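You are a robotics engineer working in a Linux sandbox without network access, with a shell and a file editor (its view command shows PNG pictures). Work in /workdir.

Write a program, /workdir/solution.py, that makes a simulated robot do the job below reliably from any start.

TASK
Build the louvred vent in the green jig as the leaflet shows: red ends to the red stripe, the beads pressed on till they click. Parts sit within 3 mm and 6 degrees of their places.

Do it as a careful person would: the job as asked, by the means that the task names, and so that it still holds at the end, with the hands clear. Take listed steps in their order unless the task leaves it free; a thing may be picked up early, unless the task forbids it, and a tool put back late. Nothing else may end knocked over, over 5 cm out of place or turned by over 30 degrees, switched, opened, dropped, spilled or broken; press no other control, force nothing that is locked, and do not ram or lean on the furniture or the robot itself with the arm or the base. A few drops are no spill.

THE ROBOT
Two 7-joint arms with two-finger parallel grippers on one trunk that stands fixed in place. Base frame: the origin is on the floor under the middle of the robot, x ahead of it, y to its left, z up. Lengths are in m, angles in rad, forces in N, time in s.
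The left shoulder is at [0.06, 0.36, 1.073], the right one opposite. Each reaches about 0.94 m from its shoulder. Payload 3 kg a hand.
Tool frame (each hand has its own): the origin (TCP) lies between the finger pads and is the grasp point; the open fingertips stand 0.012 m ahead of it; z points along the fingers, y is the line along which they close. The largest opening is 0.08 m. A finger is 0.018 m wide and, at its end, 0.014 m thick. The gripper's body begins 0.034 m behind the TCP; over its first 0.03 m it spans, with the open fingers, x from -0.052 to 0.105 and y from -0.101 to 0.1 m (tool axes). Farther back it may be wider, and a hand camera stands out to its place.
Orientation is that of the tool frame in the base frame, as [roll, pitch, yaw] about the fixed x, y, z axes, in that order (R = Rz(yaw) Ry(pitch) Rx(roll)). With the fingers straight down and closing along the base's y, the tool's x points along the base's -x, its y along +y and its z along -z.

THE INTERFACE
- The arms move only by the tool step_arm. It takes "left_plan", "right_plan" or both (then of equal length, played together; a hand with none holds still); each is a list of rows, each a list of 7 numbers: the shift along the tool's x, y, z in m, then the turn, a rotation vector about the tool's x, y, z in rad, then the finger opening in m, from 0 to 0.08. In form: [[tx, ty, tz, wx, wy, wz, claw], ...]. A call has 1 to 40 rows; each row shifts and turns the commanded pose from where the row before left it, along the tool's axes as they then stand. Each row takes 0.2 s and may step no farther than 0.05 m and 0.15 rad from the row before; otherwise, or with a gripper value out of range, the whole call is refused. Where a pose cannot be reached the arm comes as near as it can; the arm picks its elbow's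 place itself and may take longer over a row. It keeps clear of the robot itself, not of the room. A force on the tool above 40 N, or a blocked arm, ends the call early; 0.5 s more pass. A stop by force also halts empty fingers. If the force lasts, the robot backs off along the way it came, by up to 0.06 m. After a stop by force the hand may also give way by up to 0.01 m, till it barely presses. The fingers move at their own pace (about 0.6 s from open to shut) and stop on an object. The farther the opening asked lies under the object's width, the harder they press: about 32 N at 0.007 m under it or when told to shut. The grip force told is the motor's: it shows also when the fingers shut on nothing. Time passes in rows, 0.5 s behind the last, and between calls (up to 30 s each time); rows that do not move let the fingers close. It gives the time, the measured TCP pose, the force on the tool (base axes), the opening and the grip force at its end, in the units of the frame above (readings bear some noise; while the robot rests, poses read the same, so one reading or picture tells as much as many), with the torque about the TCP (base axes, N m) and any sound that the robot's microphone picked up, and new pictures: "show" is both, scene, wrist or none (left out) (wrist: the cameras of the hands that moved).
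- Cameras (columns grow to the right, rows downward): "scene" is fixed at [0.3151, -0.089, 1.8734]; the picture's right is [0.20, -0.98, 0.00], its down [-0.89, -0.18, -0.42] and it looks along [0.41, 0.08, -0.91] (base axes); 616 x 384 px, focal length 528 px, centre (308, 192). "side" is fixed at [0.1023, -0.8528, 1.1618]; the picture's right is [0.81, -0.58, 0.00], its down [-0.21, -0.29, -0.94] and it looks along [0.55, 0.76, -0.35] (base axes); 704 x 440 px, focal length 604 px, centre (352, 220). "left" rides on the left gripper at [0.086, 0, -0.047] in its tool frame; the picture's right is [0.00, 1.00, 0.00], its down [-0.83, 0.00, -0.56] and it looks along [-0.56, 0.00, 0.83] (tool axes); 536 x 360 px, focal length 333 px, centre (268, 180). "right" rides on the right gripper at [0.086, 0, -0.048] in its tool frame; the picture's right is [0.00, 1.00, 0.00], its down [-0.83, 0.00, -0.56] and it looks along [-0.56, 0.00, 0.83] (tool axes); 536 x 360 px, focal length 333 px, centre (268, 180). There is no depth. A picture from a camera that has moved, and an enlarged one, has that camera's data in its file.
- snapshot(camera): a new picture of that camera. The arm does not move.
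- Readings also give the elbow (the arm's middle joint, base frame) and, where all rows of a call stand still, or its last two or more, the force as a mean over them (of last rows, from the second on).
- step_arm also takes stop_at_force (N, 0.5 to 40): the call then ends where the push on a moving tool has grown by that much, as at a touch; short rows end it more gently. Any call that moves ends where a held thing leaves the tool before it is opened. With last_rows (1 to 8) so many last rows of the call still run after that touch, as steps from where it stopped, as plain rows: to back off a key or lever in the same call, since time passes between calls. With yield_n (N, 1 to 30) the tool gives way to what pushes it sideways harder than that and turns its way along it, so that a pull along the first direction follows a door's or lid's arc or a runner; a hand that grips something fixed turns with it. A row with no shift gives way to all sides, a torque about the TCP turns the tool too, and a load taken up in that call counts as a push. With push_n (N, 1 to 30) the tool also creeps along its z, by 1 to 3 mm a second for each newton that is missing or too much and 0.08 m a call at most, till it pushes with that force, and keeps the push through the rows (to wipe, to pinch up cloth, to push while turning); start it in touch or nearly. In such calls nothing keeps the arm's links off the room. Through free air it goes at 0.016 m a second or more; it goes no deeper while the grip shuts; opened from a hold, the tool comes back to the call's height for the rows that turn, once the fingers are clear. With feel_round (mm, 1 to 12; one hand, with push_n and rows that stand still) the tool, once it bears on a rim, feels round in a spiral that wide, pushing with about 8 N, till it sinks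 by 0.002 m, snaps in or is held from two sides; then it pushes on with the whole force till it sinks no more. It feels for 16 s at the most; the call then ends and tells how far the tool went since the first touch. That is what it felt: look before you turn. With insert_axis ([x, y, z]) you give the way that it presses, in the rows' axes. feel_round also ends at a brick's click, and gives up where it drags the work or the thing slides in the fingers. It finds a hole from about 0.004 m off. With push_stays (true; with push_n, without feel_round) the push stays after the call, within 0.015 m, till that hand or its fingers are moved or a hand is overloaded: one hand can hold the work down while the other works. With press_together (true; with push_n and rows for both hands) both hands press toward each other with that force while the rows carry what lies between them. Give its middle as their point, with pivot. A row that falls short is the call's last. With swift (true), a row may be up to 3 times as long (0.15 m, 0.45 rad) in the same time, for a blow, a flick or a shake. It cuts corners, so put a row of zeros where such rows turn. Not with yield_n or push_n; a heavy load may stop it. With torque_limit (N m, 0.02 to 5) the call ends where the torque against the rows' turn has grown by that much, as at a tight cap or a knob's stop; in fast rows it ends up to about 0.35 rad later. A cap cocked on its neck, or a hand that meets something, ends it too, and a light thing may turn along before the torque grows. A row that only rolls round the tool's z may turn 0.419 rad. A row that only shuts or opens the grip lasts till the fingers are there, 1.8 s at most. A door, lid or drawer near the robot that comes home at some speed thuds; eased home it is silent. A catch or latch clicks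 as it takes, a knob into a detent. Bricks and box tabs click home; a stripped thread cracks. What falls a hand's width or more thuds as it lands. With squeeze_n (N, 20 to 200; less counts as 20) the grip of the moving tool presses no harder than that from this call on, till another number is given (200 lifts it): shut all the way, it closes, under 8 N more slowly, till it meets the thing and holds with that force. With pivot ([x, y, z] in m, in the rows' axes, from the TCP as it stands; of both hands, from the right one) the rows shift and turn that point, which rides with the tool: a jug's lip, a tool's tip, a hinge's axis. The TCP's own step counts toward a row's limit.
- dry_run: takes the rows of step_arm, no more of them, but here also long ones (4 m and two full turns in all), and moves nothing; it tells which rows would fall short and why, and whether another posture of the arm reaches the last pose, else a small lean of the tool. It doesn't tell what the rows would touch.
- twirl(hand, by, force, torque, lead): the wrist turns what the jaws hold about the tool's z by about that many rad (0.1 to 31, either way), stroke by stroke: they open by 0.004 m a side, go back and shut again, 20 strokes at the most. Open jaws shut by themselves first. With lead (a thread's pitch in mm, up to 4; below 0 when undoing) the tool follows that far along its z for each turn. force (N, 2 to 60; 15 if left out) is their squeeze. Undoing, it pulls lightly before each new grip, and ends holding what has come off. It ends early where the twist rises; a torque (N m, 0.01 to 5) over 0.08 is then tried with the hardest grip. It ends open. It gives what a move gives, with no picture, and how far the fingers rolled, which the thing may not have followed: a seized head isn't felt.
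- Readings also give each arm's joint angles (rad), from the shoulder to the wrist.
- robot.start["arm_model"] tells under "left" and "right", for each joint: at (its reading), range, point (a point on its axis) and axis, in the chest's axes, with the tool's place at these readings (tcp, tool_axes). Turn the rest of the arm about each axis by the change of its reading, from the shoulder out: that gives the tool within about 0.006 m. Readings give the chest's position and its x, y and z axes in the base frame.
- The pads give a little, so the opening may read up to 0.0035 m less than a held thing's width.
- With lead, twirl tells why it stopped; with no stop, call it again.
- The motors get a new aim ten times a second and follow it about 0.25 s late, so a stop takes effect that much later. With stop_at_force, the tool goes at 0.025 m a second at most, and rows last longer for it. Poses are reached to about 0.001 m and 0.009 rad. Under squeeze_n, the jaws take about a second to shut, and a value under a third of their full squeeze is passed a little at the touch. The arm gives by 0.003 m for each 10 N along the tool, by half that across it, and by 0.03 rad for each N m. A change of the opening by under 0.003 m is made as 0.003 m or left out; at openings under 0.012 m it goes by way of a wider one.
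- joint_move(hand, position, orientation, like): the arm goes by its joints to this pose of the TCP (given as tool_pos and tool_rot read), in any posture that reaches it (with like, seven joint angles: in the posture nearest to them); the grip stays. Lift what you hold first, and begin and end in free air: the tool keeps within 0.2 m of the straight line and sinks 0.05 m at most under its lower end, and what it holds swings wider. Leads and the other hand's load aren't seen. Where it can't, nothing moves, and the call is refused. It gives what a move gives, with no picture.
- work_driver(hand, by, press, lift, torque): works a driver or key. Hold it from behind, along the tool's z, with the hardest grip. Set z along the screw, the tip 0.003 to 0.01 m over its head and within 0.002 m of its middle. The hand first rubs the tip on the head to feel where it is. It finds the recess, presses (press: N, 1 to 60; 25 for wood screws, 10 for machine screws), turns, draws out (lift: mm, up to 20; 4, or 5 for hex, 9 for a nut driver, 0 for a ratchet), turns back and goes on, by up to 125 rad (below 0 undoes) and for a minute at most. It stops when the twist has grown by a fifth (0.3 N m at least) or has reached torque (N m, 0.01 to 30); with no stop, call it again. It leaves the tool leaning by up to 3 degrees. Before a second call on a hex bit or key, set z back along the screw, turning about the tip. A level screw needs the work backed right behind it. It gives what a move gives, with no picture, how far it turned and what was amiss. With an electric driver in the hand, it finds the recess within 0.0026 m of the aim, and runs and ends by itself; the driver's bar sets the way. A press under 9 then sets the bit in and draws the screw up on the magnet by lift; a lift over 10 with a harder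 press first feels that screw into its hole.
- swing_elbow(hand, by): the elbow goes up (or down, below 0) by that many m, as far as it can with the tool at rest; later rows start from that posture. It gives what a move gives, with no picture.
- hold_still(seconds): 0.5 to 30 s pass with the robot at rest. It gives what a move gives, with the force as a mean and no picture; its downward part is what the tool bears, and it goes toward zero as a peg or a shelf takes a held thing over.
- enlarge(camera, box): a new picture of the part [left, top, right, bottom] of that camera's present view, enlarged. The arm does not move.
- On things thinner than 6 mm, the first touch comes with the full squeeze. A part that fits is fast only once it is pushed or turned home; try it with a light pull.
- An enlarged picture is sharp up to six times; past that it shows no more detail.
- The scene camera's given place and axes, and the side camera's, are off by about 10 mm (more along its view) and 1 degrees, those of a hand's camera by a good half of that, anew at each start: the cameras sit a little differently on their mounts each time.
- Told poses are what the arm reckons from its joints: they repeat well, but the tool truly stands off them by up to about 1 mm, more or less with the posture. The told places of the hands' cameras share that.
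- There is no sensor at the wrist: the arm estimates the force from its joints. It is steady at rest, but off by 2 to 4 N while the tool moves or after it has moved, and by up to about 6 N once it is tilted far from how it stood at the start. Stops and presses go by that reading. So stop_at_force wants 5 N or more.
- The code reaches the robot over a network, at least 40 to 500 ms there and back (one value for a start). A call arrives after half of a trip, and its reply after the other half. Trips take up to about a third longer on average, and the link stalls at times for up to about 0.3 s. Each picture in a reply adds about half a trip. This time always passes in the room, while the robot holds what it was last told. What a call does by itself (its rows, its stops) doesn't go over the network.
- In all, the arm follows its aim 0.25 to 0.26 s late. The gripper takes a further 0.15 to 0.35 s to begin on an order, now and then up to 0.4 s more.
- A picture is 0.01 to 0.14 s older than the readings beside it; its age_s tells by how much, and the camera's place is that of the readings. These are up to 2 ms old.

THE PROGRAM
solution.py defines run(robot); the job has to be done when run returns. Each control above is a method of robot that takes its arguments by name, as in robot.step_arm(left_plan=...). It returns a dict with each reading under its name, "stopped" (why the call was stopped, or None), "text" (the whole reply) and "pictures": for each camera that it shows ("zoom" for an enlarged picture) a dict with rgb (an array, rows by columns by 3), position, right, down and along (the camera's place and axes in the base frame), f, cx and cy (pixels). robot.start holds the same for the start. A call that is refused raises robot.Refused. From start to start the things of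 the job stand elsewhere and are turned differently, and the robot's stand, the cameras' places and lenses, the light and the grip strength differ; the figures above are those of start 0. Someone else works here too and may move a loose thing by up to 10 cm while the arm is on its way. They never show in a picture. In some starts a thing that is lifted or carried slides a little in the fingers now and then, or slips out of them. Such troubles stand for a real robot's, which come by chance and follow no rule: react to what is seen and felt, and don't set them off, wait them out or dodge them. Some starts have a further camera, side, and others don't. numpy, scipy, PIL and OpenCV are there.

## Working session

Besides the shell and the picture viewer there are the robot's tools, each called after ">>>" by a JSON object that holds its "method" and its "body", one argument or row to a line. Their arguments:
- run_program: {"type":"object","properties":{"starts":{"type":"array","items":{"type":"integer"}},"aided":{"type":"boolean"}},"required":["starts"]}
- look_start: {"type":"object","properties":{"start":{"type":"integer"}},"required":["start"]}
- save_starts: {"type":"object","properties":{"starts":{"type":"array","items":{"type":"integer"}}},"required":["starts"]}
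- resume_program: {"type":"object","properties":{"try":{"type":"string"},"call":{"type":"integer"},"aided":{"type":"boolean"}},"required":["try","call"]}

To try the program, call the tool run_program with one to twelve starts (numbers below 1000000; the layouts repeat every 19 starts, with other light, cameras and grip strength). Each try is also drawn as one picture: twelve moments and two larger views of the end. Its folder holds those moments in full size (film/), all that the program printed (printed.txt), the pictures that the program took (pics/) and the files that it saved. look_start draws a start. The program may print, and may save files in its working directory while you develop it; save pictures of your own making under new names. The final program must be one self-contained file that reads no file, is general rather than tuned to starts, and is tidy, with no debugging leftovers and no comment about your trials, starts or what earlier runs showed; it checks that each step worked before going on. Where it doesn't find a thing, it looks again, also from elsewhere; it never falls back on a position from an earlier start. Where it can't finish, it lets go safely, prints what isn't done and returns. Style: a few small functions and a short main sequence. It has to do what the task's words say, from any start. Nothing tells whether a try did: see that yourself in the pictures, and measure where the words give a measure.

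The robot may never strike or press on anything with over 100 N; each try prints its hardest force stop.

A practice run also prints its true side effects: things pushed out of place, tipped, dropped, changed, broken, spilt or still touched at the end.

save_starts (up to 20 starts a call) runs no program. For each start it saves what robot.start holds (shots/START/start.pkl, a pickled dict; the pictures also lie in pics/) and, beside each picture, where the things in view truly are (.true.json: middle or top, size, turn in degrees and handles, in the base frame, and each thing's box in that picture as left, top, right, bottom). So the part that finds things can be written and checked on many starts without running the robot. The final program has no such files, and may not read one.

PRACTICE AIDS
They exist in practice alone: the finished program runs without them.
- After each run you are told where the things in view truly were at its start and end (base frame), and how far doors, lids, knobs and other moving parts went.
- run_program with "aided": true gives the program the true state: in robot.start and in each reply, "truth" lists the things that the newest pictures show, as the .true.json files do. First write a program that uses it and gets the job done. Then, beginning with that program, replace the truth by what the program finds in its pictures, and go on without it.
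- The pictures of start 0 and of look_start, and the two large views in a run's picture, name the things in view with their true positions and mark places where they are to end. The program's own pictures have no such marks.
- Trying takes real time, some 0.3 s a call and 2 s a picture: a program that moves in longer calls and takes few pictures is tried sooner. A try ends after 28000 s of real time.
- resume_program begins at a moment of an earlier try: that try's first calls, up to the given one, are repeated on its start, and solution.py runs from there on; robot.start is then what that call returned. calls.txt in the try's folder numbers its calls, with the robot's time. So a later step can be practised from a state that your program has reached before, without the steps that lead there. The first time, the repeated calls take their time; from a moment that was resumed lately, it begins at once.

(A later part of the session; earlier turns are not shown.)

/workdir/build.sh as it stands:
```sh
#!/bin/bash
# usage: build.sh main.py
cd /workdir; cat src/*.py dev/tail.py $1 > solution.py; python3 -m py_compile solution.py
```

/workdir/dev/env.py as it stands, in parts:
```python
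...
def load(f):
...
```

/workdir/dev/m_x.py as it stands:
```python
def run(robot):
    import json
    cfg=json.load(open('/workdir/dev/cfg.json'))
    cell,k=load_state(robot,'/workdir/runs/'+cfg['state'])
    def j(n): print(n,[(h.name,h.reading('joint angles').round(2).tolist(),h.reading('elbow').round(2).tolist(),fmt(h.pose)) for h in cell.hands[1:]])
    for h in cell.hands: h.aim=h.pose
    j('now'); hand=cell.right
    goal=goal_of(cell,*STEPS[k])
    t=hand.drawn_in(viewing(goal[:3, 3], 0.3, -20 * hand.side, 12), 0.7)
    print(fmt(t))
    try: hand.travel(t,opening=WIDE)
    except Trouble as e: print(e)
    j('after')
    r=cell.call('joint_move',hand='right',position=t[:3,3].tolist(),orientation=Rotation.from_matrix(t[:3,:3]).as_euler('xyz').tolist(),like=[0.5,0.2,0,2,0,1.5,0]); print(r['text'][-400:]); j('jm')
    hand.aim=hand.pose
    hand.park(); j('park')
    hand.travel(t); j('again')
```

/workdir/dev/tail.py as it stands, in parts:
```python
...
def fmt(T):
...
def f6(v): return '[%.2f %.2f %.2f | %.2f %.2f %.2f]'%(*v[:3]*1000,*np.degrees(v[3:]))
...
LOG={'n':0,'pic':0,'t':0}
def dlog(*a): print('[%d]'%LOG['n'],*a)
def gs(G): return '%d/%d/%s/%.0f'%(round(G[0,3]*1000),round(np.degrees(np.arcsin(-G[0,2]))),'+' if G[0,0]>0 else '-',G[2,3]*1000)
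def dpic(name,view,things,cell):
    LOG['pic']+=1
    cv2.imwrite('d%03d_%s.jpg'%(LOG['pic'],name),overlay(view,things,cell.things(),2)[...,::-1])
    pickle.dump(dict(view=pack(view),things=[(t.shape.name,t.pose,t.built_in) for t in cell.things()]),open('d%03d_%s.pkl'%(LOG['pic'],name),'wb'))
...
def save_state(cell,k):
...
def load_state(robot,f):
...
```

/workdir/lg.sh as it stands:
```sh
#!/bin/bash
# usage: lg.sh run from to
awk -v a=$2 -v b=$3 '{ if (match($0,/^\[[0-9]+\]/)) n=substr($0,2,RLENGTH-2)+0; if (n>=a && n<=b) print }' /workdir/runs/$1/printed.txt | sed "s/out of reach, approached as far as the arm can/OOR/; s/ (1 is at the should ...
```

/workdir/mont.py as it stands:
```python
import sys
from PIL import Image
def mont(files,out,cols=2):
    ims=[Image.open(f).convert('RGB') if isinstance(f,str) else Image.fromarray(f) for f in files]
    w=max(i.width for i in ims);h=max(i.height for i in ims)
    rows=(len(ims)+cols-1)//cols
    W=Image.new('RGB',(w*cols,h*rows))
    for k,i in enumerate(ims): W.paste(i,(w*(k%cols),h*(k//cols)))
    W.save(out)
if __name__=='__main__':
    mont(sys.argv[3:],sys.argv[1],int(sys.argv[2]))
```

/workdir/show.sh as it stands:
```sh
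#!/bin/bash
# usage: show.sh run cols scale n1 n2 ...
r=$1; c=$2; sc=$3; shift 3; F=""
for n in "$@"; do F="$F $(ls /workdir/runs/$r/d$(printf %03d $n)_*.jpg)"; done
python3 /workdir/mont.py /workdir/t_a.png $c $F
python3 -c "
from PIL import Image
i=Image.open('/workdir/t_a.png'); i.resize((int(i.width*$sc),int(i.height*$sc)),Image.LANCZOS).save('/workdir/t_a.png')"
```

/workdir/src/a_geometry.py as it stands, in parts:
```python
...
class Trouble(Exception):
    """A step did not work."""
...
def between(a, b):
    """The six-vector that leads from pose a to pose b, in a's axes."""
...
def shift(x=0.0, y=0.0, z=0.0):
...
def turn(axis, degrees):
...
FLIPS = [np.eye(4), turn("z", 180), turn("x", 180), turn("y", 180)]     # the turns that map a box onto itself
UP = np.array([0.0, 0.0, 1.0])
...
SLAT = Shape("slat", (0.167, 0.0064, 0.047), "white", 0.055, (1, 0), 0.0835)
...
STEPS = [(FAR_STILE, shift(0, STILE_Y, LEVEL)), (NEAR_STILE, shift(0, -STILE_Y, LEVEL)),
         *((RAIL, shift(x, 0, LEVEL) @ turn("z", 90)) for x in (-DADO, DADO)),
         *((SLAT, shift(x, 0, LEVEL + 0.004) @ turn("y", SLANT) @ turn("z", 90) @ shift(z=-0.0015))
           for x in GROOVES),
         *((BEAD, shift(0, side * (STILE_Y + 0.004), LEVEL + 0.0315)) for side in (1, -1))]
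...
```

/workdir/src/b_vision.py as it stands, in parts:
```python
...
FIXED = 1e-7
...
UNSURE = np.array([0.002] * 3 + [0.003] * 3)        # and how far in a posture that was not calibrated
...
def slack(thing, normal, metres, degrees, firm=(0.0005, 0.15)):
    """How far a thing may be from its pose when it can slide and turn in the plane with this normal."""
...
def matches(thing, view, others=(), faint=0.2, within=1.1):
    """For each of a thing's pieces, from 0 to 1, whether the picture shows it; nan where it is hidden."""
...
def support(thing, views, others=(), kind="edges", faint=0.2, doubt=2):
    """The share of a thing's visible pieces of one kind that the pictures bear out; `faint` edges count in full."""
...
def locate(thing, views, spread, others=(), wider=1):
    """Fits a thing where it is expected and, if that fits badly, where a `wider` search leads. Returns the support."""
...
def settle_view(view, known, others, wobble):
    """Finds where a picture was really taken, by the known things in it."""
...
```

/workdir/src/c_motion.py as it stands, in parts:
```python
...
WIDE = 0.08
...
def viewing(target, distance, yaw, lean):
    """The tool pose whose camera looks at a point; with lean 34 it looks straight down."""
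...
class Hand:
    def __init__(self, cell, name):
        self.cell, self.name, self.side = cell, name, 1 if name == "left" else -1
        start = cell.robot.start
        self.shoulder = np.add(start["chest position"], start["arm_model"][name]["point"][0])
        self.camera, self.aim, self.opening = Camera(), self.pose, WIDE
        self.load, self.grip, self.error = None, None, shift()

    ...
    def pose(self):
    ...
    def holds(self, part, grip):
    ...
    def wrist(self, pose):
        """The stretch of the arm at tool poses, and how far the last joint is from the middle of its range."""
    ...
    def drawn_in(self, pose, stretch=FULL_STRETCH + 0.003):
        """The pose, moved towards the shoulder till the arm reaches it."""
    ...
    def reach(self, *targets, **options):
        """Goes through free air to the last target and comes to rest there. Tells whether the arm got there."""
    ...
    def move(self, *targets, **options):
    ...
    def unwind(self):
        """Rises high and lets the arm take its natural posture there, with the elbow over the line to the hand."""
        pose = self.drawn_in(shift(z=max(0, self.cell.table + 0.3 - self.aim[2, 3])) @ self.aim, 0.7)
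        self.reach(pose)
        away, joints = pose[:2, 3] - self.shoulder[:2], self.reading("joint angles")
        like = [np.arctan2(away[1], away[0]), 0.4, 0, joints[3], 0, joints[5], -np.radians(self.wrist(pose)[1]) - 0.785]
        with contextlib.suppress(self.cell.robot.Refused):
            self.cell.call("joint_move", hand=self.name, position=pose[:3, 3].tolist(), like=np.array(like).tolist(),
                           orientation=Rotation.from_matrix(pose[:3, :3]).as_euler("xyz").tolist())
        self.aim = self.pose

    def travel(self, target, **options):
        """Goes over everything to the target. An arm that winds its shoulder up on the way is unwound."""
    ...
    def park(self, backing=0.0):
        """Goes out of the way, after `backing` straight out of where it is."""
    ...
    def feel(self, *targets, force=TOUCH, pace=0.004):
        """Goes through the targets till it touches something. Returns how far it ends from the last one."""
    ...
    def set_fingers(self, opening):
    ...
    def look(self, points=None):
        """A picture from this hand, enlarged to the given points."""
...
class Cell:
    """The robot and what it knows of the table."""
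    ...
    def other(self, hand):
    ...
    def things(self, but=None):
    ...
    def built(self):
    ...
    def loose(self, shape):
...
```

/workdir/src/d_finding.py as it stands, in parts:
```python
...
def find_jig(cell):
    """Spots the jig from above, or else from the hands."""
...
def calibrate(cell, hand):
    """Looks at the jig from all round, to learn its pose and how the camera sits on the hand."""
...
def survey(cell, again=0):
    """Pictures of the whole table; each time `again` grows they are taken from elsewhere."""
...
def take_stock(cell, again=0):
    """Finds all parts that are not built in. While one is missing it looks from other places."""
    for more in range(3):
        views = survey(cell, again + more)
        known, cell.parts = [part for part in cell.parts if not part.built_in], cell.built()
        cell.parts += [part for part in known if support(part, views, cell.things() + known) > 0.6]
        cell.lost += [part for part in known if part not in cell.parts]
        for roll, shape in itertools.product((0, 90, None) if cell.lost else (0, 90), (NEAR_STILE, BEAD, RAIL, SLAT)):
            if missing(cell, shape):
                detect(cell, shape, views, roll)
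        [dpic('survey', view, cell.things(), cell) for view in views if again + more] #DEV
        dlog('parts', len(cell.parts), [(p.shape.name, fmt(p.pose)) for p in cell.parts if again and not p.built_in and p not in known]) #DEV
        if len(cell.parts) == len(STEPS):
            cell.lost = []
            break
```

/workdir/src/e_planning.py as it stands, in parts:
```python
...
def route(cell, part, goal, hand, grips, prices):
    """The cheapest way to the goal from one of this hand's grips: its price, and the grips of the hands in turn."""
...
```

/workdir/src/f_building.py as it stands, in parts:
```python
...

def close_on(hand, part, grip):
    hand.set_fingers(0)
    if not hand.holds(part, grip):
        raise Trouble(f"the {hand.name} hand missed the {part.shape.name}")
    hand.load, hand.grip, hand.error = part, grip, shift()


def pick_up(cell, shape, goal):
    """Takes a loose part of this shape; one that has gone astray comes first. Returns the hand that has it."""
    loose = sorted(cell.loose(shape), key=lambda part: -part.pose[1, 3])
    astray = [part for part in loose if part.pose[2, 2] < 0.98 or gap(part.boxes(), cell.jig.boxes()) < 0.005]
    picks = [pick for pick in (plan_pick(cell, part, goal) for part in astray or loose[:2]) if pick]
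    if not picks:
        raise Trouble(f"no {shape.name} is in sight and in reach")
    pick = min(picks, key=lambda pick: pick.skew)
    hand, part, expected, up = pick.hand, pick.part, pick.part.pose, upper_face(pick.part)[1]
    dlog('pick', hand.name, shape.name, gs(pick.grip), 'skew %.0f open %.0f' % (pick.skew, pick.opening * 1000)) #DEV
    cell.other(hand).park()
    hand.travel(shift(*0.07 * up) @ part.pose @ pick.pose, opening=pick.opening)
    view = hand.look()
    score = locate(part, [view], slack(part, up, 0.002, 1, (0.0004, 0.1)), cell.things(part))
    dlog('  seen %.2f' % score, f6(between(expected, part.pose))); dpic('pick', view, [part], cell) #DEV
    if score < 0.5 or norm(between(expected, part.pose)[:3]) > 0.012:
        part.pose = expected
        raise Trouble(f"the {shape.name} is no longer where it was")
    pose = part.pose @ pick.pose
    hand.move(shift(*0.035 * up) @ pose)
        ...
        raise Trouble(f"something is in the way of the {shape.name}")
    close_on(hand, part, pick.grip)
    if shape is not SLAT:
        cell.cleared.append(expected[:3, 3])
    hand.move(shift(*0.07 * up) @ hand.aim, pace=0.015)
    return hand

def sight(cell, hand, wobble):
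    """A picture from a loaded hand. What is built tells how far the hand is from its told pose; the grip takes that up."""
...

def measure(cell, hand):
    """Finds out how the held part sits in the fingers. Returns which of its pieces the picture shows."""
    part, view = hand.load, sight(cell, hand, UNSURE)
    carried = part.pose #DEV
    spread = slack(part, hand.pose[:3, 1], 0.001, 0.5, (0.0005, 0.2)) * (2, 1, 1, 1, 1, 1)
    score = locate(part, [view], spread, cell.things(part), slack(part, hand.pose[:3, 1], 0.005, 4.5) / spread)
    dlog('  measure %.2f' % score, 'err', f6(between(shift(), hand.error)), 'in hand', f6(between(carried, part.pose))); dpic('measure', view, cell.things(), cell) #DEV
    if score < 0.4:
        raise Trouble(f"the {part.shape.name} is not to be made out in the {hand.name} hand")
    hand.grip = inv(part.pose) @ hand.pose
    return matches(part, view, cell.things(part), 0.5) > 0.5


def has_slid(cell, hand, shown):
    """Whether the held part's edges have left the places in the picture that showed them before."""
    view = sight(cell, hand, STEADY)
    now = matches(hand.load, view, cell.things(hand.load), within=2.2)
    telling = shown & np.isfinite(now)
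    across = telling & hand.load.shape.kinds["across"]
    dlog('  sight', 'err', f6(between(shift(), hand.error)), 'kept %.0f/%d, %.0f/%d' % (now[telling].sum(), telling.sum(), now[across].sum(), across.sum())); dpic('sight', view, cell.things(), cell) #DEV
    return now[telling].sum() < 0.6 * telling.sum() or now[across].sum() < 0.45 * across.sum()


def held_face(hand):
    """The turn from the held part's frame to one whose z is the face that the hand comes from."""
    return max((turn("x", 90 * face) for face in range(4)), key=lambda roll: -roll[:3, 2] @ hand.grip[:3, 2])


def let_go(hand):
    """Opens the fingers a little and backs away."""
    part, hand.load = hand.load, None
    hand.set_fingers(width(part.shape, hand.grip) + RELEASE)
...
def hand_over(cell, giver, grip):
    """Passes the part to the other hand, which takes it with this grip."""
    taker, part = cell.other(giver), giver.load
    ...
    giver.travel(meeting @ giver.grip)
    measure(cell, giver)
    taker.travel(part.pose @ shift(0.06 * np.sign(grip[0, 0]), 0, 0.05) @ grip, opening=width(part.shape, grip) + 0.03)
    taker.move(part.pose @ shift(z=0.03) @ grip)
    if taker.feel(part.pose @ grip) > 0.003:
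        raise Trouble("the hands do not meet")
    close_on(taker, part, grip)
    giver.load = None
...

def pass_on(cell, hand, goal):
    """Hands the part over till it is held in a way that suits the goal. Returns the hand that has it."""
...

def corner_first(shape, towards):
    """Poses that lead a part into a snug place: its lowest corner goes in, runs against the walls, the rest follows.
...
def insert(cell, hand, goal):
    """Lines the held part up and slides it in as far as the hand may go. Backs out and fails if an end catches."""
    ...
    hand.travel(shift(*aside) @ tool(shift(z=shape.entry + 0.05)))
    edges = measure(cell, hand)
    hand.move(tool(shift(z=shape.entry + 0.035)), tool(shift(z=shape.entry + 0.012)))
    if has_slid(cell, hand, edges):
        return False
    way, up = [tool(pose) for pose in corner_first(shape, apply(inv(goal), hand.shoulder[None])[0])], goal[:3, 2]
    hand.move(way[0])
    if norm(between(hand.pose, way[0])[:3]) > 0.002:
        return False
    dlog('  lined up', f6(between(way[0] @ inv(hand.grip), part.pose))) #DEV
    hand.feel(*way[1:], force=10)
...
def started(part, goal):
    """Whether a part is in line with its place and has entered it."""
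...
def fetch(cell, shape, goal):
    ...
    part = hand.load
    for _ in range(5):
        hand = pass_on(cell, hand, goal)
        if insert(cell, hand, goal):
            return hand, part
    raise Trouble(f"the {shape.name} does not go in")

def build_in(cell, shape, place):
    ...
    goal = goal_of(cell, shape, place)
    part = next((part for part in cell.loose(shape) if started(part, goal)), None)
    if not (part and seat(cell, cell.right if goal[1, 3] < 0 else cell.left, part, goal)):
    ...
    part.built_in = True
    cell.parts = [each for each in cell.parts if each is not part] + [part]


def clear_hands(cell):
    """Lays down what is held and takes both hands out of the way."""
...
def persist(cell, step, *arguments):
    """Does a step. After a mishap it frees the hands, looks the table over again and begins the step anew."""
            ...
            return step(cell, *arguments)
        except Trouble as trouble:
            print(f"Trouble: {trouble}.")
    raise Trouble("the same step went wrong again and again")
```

```bash
cd /workdir && cp -r src src_024 && python3 - <<'E'
import re
def sub(f,a,b,n=1):
    s=open(f).read(); assert s.count(a)>=1,(f,a); open(f,'w').write(s.replace(a,b,n))
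m='src/c_motion.py'
sub(m,"""        like = [np.arctan2(away[1], away[0]), 0.4, 0, joints[3], 0, joints[5], -np.radians(self.wrist(pose)[1]) - 0.785]
""","""        last = np.radians(self.side * self.wrist(pose)[1] - 45)
        like = [-self.side * np.arctan2(away[1], away[0]), 0.4, 0, joints[3], 0, joints[5], last]
""")
sub(m,"self.load, self.grip, self.error = None, None, shift()","self.load, self.grip, self.grip_known, self.error = None, None, False, shift()")
d='src/d_finding.py'
sub(d,"views = survey(cell, again + more)","views = survey(cell, (again + more) % 3)")
sub(d,"""        known, cell.parts = [part for part in cell.parts if not part.built_in], cell.built()
        cell.parts += [part for part in known if support(part, views, cell.things() + known) > 0.6]
        cell.lost += [part for part in known if part not in cell.parts]
""","""        gone = [part for part in cell.parts if not part.built_in
                and min(refine(part, views, slack(part, UP, 0.002, 0.5, (FIXED, 0.1)), cell.things(part))) < 0.55]
        cell.parts, cell.lost = [part for part in cell.parts if part not in gone], cell.lost + gone
""")
sub(d," and not p.built_in and p not in known])"," and not p.built_in], 'gone', len(gone))")
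f='src/f_building.py'
sub(f,'''def close_on(hand, part, grip):
    hand.set_fingers(0)
    if not hand.holds(part, grip):
        raise Trouble(f"the {hand.name} hand missed the {part.shape.name}")
    hand.load, hand.grip, hand.error = part, grip, shift()
''','''def take_hold(hand, part, grip, lift=(0, 0, 0)):
    """Shuts the fingers on a part. A small lift frees it to come square between them."""
    hand.set_fingers(0)
    hand.move(shift(*lift) @ hand.aim, pace=0.005)
    if not hand.holds(part, grip):
        raise Trouble(f"the {hand.name} hand missed the {part.shape.name}")
    hand.load, hand.grip, hand.grip_known, hand.error = part, grip, True, shift()
''')
sub(f,"""    close_on(hand, part, pick.grip)
    if shape is not SLAT:
        cell.cleared.append(expected[:3, 3])
    hand.move(shift(*0.07 * up) @ hand.aim, pace=0.015)
""","""    take_hold(hand, part, pick.grip, 0.012 * up)
    hand.grip_known = pick.skew == 0 and part not in astray
    if shape is not SLAT:
        cell.cleared.append(expected[:3, 3])
    hand.move(shift(*0.06 * up) @ hand.aim, pace=0.015)
""")
sub(f,"> 0.012:\n        part.pose = expected","> 0.02:\n        part.pose = expected")
s=open(f).read()
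a=s.index('def measure('); b=s.index('def has_slid(')
s=s[:a]+'''def measure(cell, hand):
    """Finds out just how the held part sits in the fingers. Returns which of its pieces the picture shows."""
    part, view = hand.load, sight(cell, hand, UNSURE)
    carried = part.pose #DEV
    spread = slack(part, hand.pose[:3, 1], 0.001, 0.5, (0.0005, 0.2)) * (2, 1, 1, 1, 1, 1)
    hand.grip_known = min(refine(part, [view], spread, cell.things(part))) > 0.6
    dlog('  measure %.2f %.2f' % LOG['refine'], 'err', f6(between(shift(), hand.error)), 'in hand', f6(between(carried, part.pose))); dpic('measure', view, cell.things(), cell) #DEV
    if hand.grip_known:
        hand.grip = inv(part.pose) @ hand.pose
    return matches(part, view, cell.things(part), 0.5) > 0.5


def examine(cell, holder):
    """Shows the held part's side to the other hand's camera, which finds it however far it has slid."""
    part, viewer = holder.load, cell.other(holder)
    place = shift(0.68, cell.jig.pose[1, 3] / 2, cell.table + 0.16) @ turn("x", -35 * holder.side)
    poses = np.array([place @ flip @ inv(held_face(holder)) @ holder.grip for flip in FLIPS[:2]])
    holder.travel(holder.drawn_in(min(poses, key=lambda pose: abs(holder.wrist(pose)[1])), 0.7))
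    sight(cell, holder, UNSURE)
    viewer.travel(viewer.drawn_in(viewing(part.pose[:3, 3], 0.3, -90 * viewer.side, -10), 0.7), opening=WIDE)
    view, carried = viewer.look(), part.pose
    settle_view(view, [cell.jig, *cell.built()], [part], UNSURE)
    score = locate(part, [view], slack(part, holder.pose[:3, 1], 0.003, 2, (0.0005, 0.2)), cell.things(part), 4)
    dlog('  examine %.2f %.2f' % (score, LOG['refine'][1]), 'in hand', f6(between(carried, part.pose))); dpic('examine', view, cell.things(), cell) #DEV
    if score < 0.6:
        raise Trouble(f"the {part.shape.name} is not to be made out in the {holder.name} hand")
    holder.grip, holder.grip_known = inv(part.pose) @ carried @ holder.grip, True
    viewer.park()


'''+s[b:]
a=s.index('def pass_on('); b=s.index('def corner_first(')
s=s[:a]+s[b:]
open(f,'w').write(s)
sub(f,'''    """Passes the part to the other hand, which takes it with this grip."""''','''    """Passes the part to the other hand, which takes it with this grip. Returns the hand that then has it."""''')
sub(f,"""    measure(cell, giver)
""","""    measure(cell, giver)
    if not giver.grip_known:
        return giver
""")
sub(f,"close_on(taker, part, grip)","take_hold(taker, part, grip)")
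sub(f,"""    edges = measure(cell, hand)
""","""    edges = measure(cell, hand)
    if not hand.grip_known:
        return False
""")
sub(f,"""    hand.move(way[0])
    if norm(between(hand.pose, way[0])[:3]) > 0.002:
        return False
""","""    if hand.feel(way[0]) > 0.003 or not hand.reach(way[0]):
        return False
""")
sub(f,"""    for _ in range(5):
        hand = pass_on(cell, hand, goal)
        if insert(cell, hand, goal):
            return hand, part
    raise""","""    for _ in range(7):
        if not hand.grip_known:
            examine(cell, hand)
        _, chain = route(cell, part, goal, hand, hand.grip[None], np.zeros(1))
        dlog('  chain', [gs(grip) for grip in chain]) if len(chain) != 1 else 0 #DEV
        if not chain:
            break
        if len(chain) > 1:
            hand = hand_over(cell, hand, chain[1])
        elif insert(cell, hand, goal):
            return hand, part
        else:
            hand.grip_known = False
    raise""")
sub(f,"part = next((part for part in cell.loose(shape) if started(part, goal)), None)","part = next((part for part in cell.loose(shape) + cell.lost if part.shape is shape and started(part, goal)), None)")
sub(f,"""    cell.parts = [each for each in cell.parts if each is not part] + [part]
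""","""    cell.parts, cell.lost = [each for each in cell.parts if each is not part] + [part], []
""")
sub(f,"""        except Trouble as trouble:
            print(f"Trouble: {trouble}.")
""","""        except (Trouble, cell.robot.Refused) as trouble:
            print(f"Trouble: {trouble}.")
            dlog('TROUBLE', trouble) #DEV
""")
open('src/g_main.py','w').write('''

def run(robot):
    cell = Cell(robot)
    try:
        find_jig(cell)
        for hand in cell.hands:
            calibrate(cell, hand)
        take_stock(cell)
        for shape, place in STEPS:
            persist(cell, build_in, shape, place)
        print("The vent is built.")
    except (Trouble, robot.Refused) as trouble:
        undone = ", ".join(shape.name for shape, _ in STEPS[len(cell.built()):])
        print(f"Stopped: {trouble}. Not built in: {undone}.")
    for _ in range(3):
        with contextlib.suppress(Trouble, robot.Refused):
            return clear_hands(cell)
    print("The hands are not clear of the work.")
''')
t='dev/tail.py'
sub(t,"def dlog(*a): print('[%d]'%LOG['n'],*a)","""def dlog(*a):
    with open('log.txt','a') as f: print('[%d]'%LOG['n'],*a,file=f)
_refine=refine
def refine(*a):
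    LOG['refine']=r=_refine(*a); return r""")
E
sed -i 's#printed.txt#log.txt#' lg.sh
cat > dev/m_main.py <<'E'
def run(robot):
    import os,json,traceback
    cfg=json.load(open('/workdir/dev/cfg.json'))
    try:
        if cfg.get('state'): cell,k0=load_state(robot,'/workdir/runs/'+cfg['state'])
        else:
            cell,k0=Cell(robot),0
            find_jig(cell)
            for hand in cell.hands: calibrate(cell,hand)
            take_stock(cell); dlog('jig',fmt(cell.jig.pose))
        for k in range(k0,cfg.get('until',12)):
            save_state(cell,k)
            persist(cell,build_in,*STEPS[k])
        save_state(cell,k+1)
    except Exception as e:
        dlog('TROUBLE',traceback.format_exc()); print('FAILED',e)
    clear_hands(cell)
    dlog('END t=%.0f'%cell.reply['time_s']); print('built',len(cell.built()),'t=%.0f'%cell.reply['time_s'])
E
echo '{"until":4,"state":"021_start35/state03.pkl"}' > dev/cfg.json; ./build.sh dev/m_main.py; grep "== step" runs/021_start35/printed.txt runs/021_start33/printed.txt
```

```text
runs/021_start35/printed.txt:[45] == step 0 t=85
runs/021_start35/printed.txt:[64] == step 1 t=126
runs/021_start35/printed.txt:[92] == step 2 t=170
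runs/021_start35/printed.txt:[139] == step 3 t=251
runs/021_start33/printed.txt:[45] == step 0 t=88
runs/021_start33/printed.txt:[81] == step 1 t=147
runs/021_start33/printed.txt:[109] == step 2 t=192
runs/021_start33/printed.txt:[132] == step 3 t=234
```

```bash
cd /workdir && python3 - <<'E'
def sub(f,a,b,n=1):
    s=open(f).read(); assert s.count(a)>=1,(f,a); open(f,'w').write(s.replace(a,b,n))
f='src/f_building.py'
sub(f,"cell.parts, cell.lost = [each for each in cell.parts if each is not part] + [part], []","cell.parts = [each for each in cell.parts if each is not part] + [part]")
sub(f,"inv(part.pose) @ carried @ holder.grip, True","inv(part.pose) @ holder.pose, True")
sub(f,"    view, carried = viewer.look(), part.pose\n","    view = viewer.look()\n    carried = part.pose #DEV\n")
E
./build.sh dev/m_main.py
```

```text
(no output)
```

>>> {"method": "resume_program", "body": {
  "try": "021_start35",
  "call": 139
}}

```text
start 35: the program ran to its end; ended at 341 s after 49 calls; force stops 0; side effects: none; picture: runs/025_start35/film.png
truly, at the start (base frame, m): near stile middle [0.877, -0.251, 0.751], turned -10.0 degrees; far stile middle [0.709, -0.322, 0.751], turned 2.0 degrees; end rail middle [0.915, 0.125, 0.747], turned -16.0 degrees; end rail middle [0.838, 0.317, 0.747], turned -19.0 degrees; louvre slat middle [0.655, 0.405, 0.751], turned -90.0 degrees; louvre slat middle [0.655, 0.369, 0.751], turned -90.0 degrees; louvre slat middle [0.655, 0.333, 0.751], turned -90.0 degrees; louvre slat middle [0.655, 0.297, 0.751], turned -90.0 degrees; louvre slat middle [0.655, 0.261, 0.751], turned -90.0 degrees; louvre slat middle [0.655, 0.225, 0.751], turned -90.0 degrees; face bead middle [0.778, -0.384, 0.728], turned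 4.0 degrees; face bead middle [0.818, -0.503, 0.728], turned -11.0 degrees
truly, at the end (base frame, m): near stile middle [0.622, 0.0, 0.761], turned -90.0 degrees; far stile middle [0.798, -0.001, 0.761], turned -90.0 degrees; end rail middle [0.711, -0.134, 0.757], turned 90.0 degrees; end rail middle [0.71, 0.134, 0.757], turned -90.0 degrees; louvre slat middle [0.655, 0.405, 0.751], turned -90.0 degrees; louvre slat middle [0.655, 0.369, 0.751], turned -90.0 degrees; louvre slat middle [0.655, 0.333, 0.751], turned -90.0 degrees; louvre slat middle [0.655, 0.297, 0.751], turned -90.0 degrees; louvre slat middle [0.655, 0.261, 0.751], turned -90.0 degrees; louvre slat middle [0.655, 0.225, 0.751], turned -90.0 degrees; face bead middle [0.778, -0.384, 0.728], turned 4.0 degrees; face bead middle [0.818, -0.503, 0.728], turned -11.0 degrees
built 4 t=341
```

```bash
cd /workdir; cat runs/025_start35/log.txt | cut -c1-220; ls runs/025_start35
```

```text
[139] == step 3 t=252
[139] pick left end rail 38/10/+/28 skew 40 open 60
[146]   seen 0.83 [0.24 -0.30 -1.33 | 0.01 0.06 0.38]
[156]   examine 0.96 1.00 in hand [-0.73 -0.40 15.60 | 1.26 2.56 0.01]
[163]   measure 0.75 1.00 err [0.54 0.88 -1.03 | -0.07 0.07 -0.07] in hand [-0.93 0.14 0.16 | -0.16 -0.14 0.03]
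[165]   sight err [0.70 0.99 -1.10 | 0.01 -0.04 -0.11] kept 9/9, 2/2
[167]   lined up [-0.28 -1.02 0.05 | -0.29 -0.03 -0.04]
[168]   started [-0.02 -0.09 40.02 | 0.03 0.03 0.03] [-0.4 -1.5  1.3]
[169]   sight err [0.96 1.28 -0.56 | 0.06 -0.13 -0.15] kept 5/5, 0/0
[170]   in [-1.39 -0.37 0.12 | 0.19 0.15 0.10] short 0.0 [-2.8  1.9  4.6]
[179]   inspect 0.96 [-1.40 -0.25 -1.54 | -0.87 -0.05 -0.02]
[179] == step 4 t=331
[184] END t=341
calls.txt
d001_pick.jpg
d001_pick.pkl
d002_examine.jpg
d002_examine.pkl
d003_measure.jpg
d003_measure.pkl
d004_sight.jpg
d004_sight.pkl
d005_sight.jpg
d005_sight.pkl
d006_inspect.jpg
d006_inspect.pkl
film
film.png
log.txt
pics
printed.txt
solution.py
state03.pkl
state04.pkl
```

View /workdir/runs/025_start35/film.png

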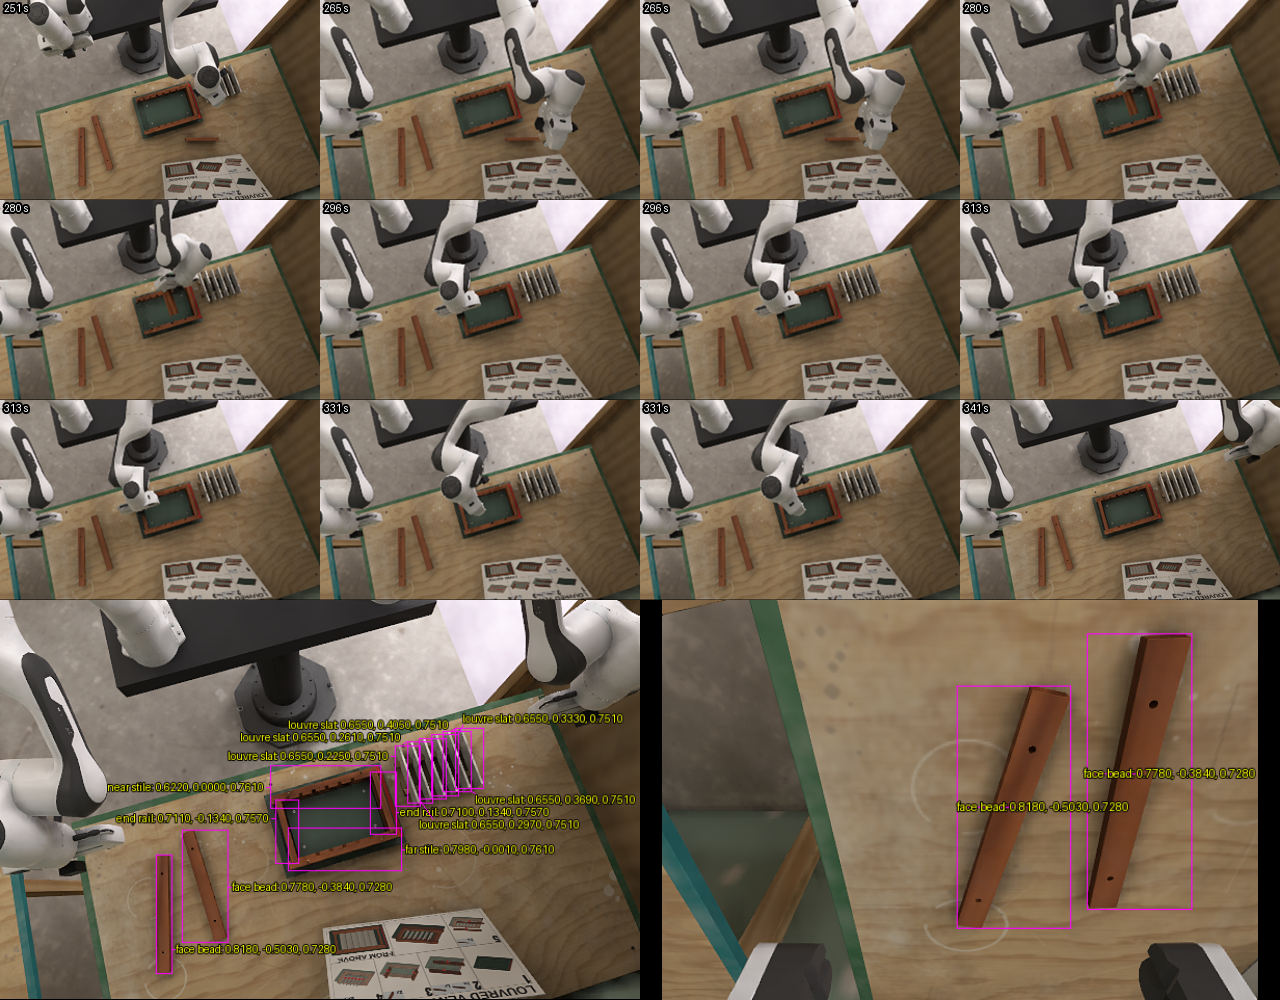

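```bash
cd /workdir && ./show.sh 025_start35 2 0.6 1 2 3 5
```

```text
(no output)
```

View /workdir/t_a.png

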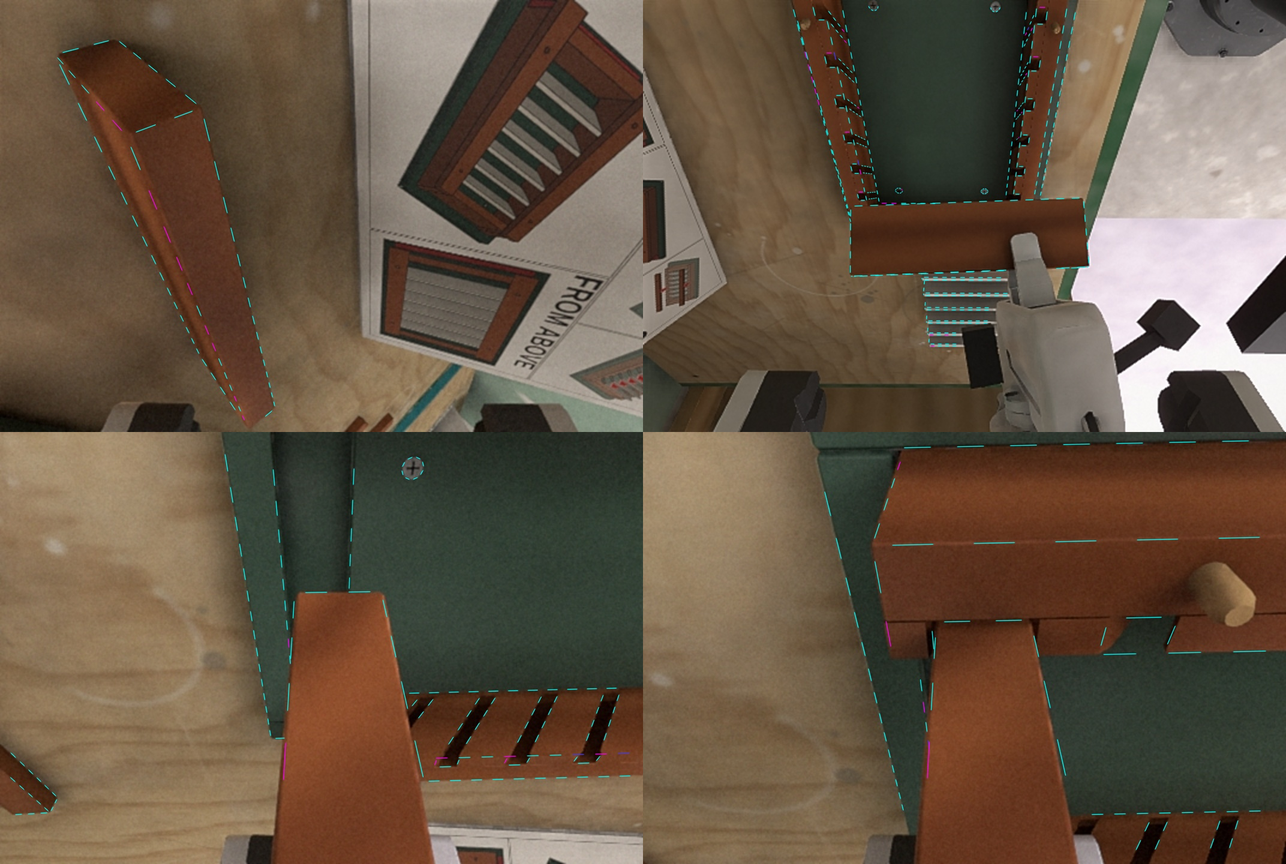

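```bash
cd /workdir && echo '{"until":12}' > dev/cfg.json; ./build.sh dev/m_main.py; cat > sm.sh <<'E'
#!/bin/bash
# usage: sm.sh run-prefix : short summary of the unusual events
for d in /workdir/runs/$1*; do echo "=== $(basename $d) $(tail -1 $d/log.txt)"; grep -E "TROUBLE|examine|skew [1-9]|gone [1-9]|stopped|Error|OOR|thud|measure 0\.[0-5]|measure 0\... 0\.[0-5]" $d/log.txt | grep -v "touch" | cut -c1-${2:-170}; done
E
chmod +x sm.sh
```

```text
(no output)
```

>>> {"method": "run_program", "body": {
  "starts": [40,43,52,54,55,44]
}}

```text
start 40: the program ran to its end; ended at 1130 s after 524 calls; force stops 0; side effects: none; picture: runs/026_start40/film.png
truly, at the start (base frame, m): near stile middle [0.824, -0.358, 0.751], turned -9.0 degrees; far stile middle [0.79, -0.443, 0.751], turned -2.0 degrees; end rail middle [0.787, 0.251, 0.747], turned -3.0 degrees; end rail middle [0.843, 0.037, 0.747], turned 178.0 degrees; louvre slat middle [0.655, 0.255, 0.751], turned -90.0 degrees; louvre slat middle [0.655, 0.219, 0.751], turned -90.0 degrees; louvre slat middle [0.655, 0.183, 0.751], turned -90.0 degrees; louvre slat middle [0.655, 0.147, 0.751], turned -90.0 degrees; louvre slat middle [0.655, 0.111, 0.751], turned -90.0 degrees; louvre slat middle [0.655, 0.075, 0.751], turned -90.0 degrees; face bead middle [0.73, -0.517, 0.728], turned -9.0 degrees; face bead middle [0.696, -0.648, 0.728], turned 177.0 degrees
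truly, at the end (base frame, m): near stile middle [0.622, -0.149, 0.761], turned -90.0 degrees; far stile middle [0.798, -0.149, 0.761], turned -90.0 degrees; end rail middle [0.71, -0.283, 0.757], turned -90.0 degrees; end rail middle [0.71, -0.016, 0.757], turned -90.0 degrees; louvre slat middle [0.709, -0.059, 0.76], turned -90.0 degrees; louvre slat middle [0.711, -0.095, 0.76], turned -90.0 degrees; louvre slat middle [0.711, -0.131, 0.76], turned -90.0 degrees; louvre slat middle [0.709, -0.167, 0.76], turned -90.0 degrees; louvre slat middle [0.711, -0.203, 0.76], turned -90.0 degrees; louvre slat middle [0.711, -0.239, 0.76], turned -90.0 degrees; face bead middle [0.802, -0.149, 0.789], turned 90.0 degrees; face bead middle [0.618, -0.149, 0.789], turned -90.0 degrees
Trouble: the end rail slipped out of the left hand.
Trouble: the slat slipped out of the left hand.
Trouble: the slat slipped out of the right hand.
built 12 t=1130

start 43: the program ran to its end; ended at 840 s after 455 calls; force stops 0; side effects: none; picture: runs/026_start43/film.png
truly, at the start (base frame, m): near stile middle [0.7, -0.295, 0.751], turned 1.0 degrees; far stile middle [0.69, -0.354, 0.751], turned 179.0 degrees; end rail middle [0.852, -0.008, 0.747], turned -1.0 degrees; end rail middle [0.856, 0.311, 0.747], turned 34.0 degrees; louvre slat middle [0.655, 0.355, 0.751], turned -90.0 degrees; louvre slat middle [0.655, 0.319, 0.751], turned -90.0 degrees; louvre slat middle [0.655, 0.283, 0.751], turned -90.0 degrees; louvre slat middle [0.655, 0.247, 0.751], turned -90.0 degrees; louvre slat middle [0.655, 0.211, 0.751], turned -90.0 degrees; louvre slat middle [0.655, 0.175, 0.751], turned -90.0 degrees; face bead middle [0.755, -0.414, 0.728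], turned 5.0 degrees; face bead middle [0.716, -0.523, 0.728], turned -19.0 degrees
truly, at the end (base frame, m): near stile middle [0.622, -0.049, 0.761], turned -90.0 degrees; far stile middle [0.798, -0.049, 0.761], turned -90.0 degrees; end rail middle [0.71, -0.183, 0.757], turned -90.0 degrees; end rail middle [0.709, 0.084, 0.757], turned 90.0 degrees; louvre slat middle [0.709, 0.041, 0.76], turned -90.0 degrees; louvre slat middle [0.71, 0.005, 0.76], turned -90.0 degrees; louvre slat middle [0.71, -0.031, 0.76], turned -90.0 degrees; louvre slat middle [0.71, -0.067, 0.76], turned -90.0 degrees; louvre slat middle [0.709, -0.103, 0.76], turned -90.0 degrees; louvre slat middle [0.711, -0.139, 0.76], turned -90.0 degrees; face bead middle [0.802, -0.049, 0.789], turned 90.0 degrees; face bead middle [0.618, -0.049, 0.789], turned 90.0 degrees
Trouble: the slat is not where it was put.
Trouble: no slat is in sight and in reach.
Trouble: no slat is in sight and in reach.
Trouble: no slat is in sight and in reach.
built 12 t=840

start 52: the program ran to its end; ended at 1214 s after 518 calls; force stops 0; side effects: none; picture: runs/026_start52/film.png
truly, at the start (base frame, m): near stile middle [0.677, -0.233, 0.751], turned -4.0 degrees; far stile middle [0.713, -0.293, 0.751], turned -175.0 degrees; end rail middle [0.889, 0.088, 0.747], turned -23.0 degrees; end rail middle [0.928, 0.34, 0.747], turned -9.0 degrees; louvre slat middle [0.655, 0.405, 0.751], turned -90.0 degrees; louvre slat middle [0.655, 0.369, 0.751], turned -90.0 degrees; louvre slat middle [0.655, 0.333, 0.751], turned -90.0 degrees; louvre slat middle [0.655, 0.297, 0.751], turned -90.0 degrees; louvre slat middle [0.655, 0.261, 0.751], turned -90.0 degrees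; louvre slat middle [0.655, 0.225, 0.751], turned -90.0 degrees; face bead middle [0.69, -0.375, 0.728], turned 3.0 degrees; face bead middle [0.76, -0.533, 0.728], turned 10.0 degrees
truly, at the end (base frame, m): near stile middle [0.622, 0.001, 0.761], turned -90.0 degrees; far stile middle [0.798, 0.001, 0.761], turned -90.0 degrees; end rail middle [0.709, -0.134, 0.757], turned 90.0 degrees; end rail middle [0.709, 0.134, 0.757], turned 90.0 degrees; louvre slat middle [0.711, 0.091, 0.76], turned -90.0 degrees; louvre slat middle [0.708, 0.055, 0.76], turned 90.0 degrees; louvre slat middle [0.71, 0.019, 0.76], turned -90.0 degrees; louvre slat middle [0.71, -0.017, 0.76], turned -90.0 degrees; louvre slat middle [0.71, -0.053, 0.76], turned -90.0 degrees; louvre slat middle [0.71, -0.089, 0.76], turned -90.0 degrees; face bead middle [0.802, 0.001, 0.789], turned 90.0 degrees; face bead middle [0.618, 0.001, 0.789], turned 90.0 degrees
Trouble: the slat slipped out of the left hand.
Trouble: the bead slipped out of the right hand.
built 12 t=1214

start 54: the program ran to its end; ended at 971 s after 439 calls; force stops 0; side effects: none; picture: runs/026_start54/film.png
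truly, at the start (base frame, m): near stile middle [0.877, -0.251, 0.751], turned -10.0 degrees; far stile middle [0.709, -0.322, 0.751], turned 2.0 degrees; end rail middle [0.915, 0.125, 0.747], turned -16.0 degrees; end rail middle [0.838, 0.317, 0.747], turned -19.0 degrees; louvre slat middle [0.655, 0.405, 0.751], turned -90.0 degrees; louvre slat middle [0.655, 0.369, 0.751], turned -90.0 degrees; louvre slat middle [0.655, 0.333, 0.751], turned -90.0 degrees; louvre slat middle [0.655, 0.297, 0.751], turned -90.0 degrees; louvre slat middle [0.655, 0.261, 0.751], turned -90.0 degrees; louvre slat middle [0.655, 0.225, 0.751], turned -90.0 degrees; face bead middle [0.778, -0.384, 0.728], turned 4.0 degrees; face bead middle [0.818, -0.503, 0.728], turned -11.0 degrees
truly, at the end (base frame, m): near stile middle [0.622, 0.001, 0.761], turned -90.0 degrees; far stile middle [0.798, 0.001, 0.761], turned -90.0 degrees; end rail middle [0.71, -0.133, 0.757], turned 90.0 degrees; end rail middle [0.71, 0.135, 0.757], turned -90.0 degrees; louvre slat middle [0.709, 0.091, 0.76], turned -90.0 degrees; louvre slat middle [0.709, 0.055, 0.76], turned -90.0 degrees; louvre slat middle [0.709, 0.019, 0.76], turned -90.0 degrees; louvre slat middle [0.711, -0.017, 0.76], turned 90.0 degrees; louvre slat middle [0.71, -0.053, 0.76], turned -90.0 degrees; louvre slat middle [0.711, -0.089, 0.76], turned -90.0 degrees; face bead middle [0.802, 0.001, 0.789], turned 90.0 degrees; face bead middle [0.618, 0.001, 0.789], turned 90.0 degrees
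built 12 t=971

start 55: the program ran to its end; ended at 773 s after 409 calls; force stops 0; side effects: none; picture: runs/026_start55/film.png
truly, at the start (base frame, m): near stile middle [0.886, -0.08, 0.751], turned 77.0 degrees; far stile middle [0.702, -0.272, 0.751], turned 1.0 degrees; end rail middle [0.783, 0.55, 0.747], turned 100.0 degrees; end rail middle [0.895, 0.284, 0.747], turned 130.0 degrees; louvre slat middle [0.655, 0.455, 0.751], turned -90.0 degrees; louvre slat middle [0.655, 0.419, 0.751], turned -90.0 degrees; louvre slat middle [0.655, 0.383, 0.751], turned -90.0 degrees; louvre slat middle [0.655, 0.347, 0.751], turned -90.0 degrees; louvre slat middle [0.655, 0.311, 0.751], turned -90.0 degrees; louvre slat middle [0.655, 0.275, 0.751], turned -90.0 degrees; face bead middle [0.814, -0.343, 0.728], turned 179.0 degrees; face bead middle [0.837, -0.445, 0.728], turned -17.0 degrees
truly, at the end (base frame, m): near stile middle [0.622, 0.051, 0.761], turned -90.0 degrees; far stile middle [0.798, 0.051, 0.761], turned -90.0 degrees; end rail middle [0.71, 0.185, 0.757], turned 90.0 degrees; end rail middle [0.71, -0.084, 0.757], turned 90.0 degrees; louvre slat middle [0.709, 0.141, 0.76], turned -90.0 degrees; louvre slat middle [0.709, 0.105, 0.76], turned -90.0 degrees; louvre slat middle [0.71, 0.069, 0.76], turned -90.0 degrees; louvre slat middle [0.71, 0.033, 0.76], turned -90.0 degrees; louvre slat middle [0.71, -0.003, 0.76], turned -90.0 degrees; louvre slat middle [0.71, -0.039, 0.76], turned -90.0 degrees; face bead middle [0.802, 0.051, 0.789], turned -90.0 degrees; face bead middle [0.618, 0.051, 0.789], turned 90.0 degrees
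built 12 t=773

start 44: the program ran to its end; ended at 828 s after 408 calls; force stops 0; side effects: none; picture: runs/026_start44/film.png
truly, at the start (base frame, m): near stile middle [0.752, -0.338, 0.751], turned -178.0 degrees; far stile middle [0.689, -0.406, 0.751], turned -173.0 degrees; end rail middle [0.796, 0.234, 0.747], turned 179.0 degrees; end rail middle [0.896, 0.105, 0.747], turned -167.0 degrees; louvre slat middle [0.655, 0.255, 0.751], turned -90.0 degrees; louvre slat middle [0.655, 0.219, 0.751], turned -90.0 degrees; louvre slat middle [0.655, 0.183, 0.751], turned -90.0 degrees; louvre slat middle [0.655, 0.147, 0.751], turned -90.0 degrees; louvre slat middle [0.655, 0.111, 0.751], turned -90.0 degrees; louvre slat middle [0.655, 0.075, 0.751], turned -90.0 degrees; face bead middle [0.843, -0.504, 0.728], turned 3.0 degrees; face bead middle [0.769, -0.639, 0.728], turned -10.0 degrees
truly, at the end (base frame, m): near stile middle [0.622, -0.149, 0.761], turned -90.0 degrees; far stile middle [0.798, -0.15, 0.761], turned -90.0 degrees; end rail middle [0.71, -0.016, 0.757], turned -90.0 degrees; end rail middle [0.71, -0.283, 0.757], turned 90.0 degrees; louvre slat middle [0.71, -0.059, 0.76], turned 90.0 degrees; louvre slat middle [0.709, -0.095, 0.76], turned -90.0 degrees; louvre slat middle [0.711, -0.131, 0.76], turned -90.0 degrees; louvre slat middle [0.71, -0.167, 0.76], turned -90.0 degrees; louvre slat middle [0.71, -0.203, 0.76], turned -90.0 degrees; louvre slat middle [0.71, -0.239, 0.76], turned -90.0 degrees; face bead middle [0.802, -0.15, 0.789], turned 90.0 degrees; face bead middle [0.618, -0.149, 0.789], turned 90.0 degrees
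Trouble: the end rail is not to be made out in the left hand.
built 12 t=828
```

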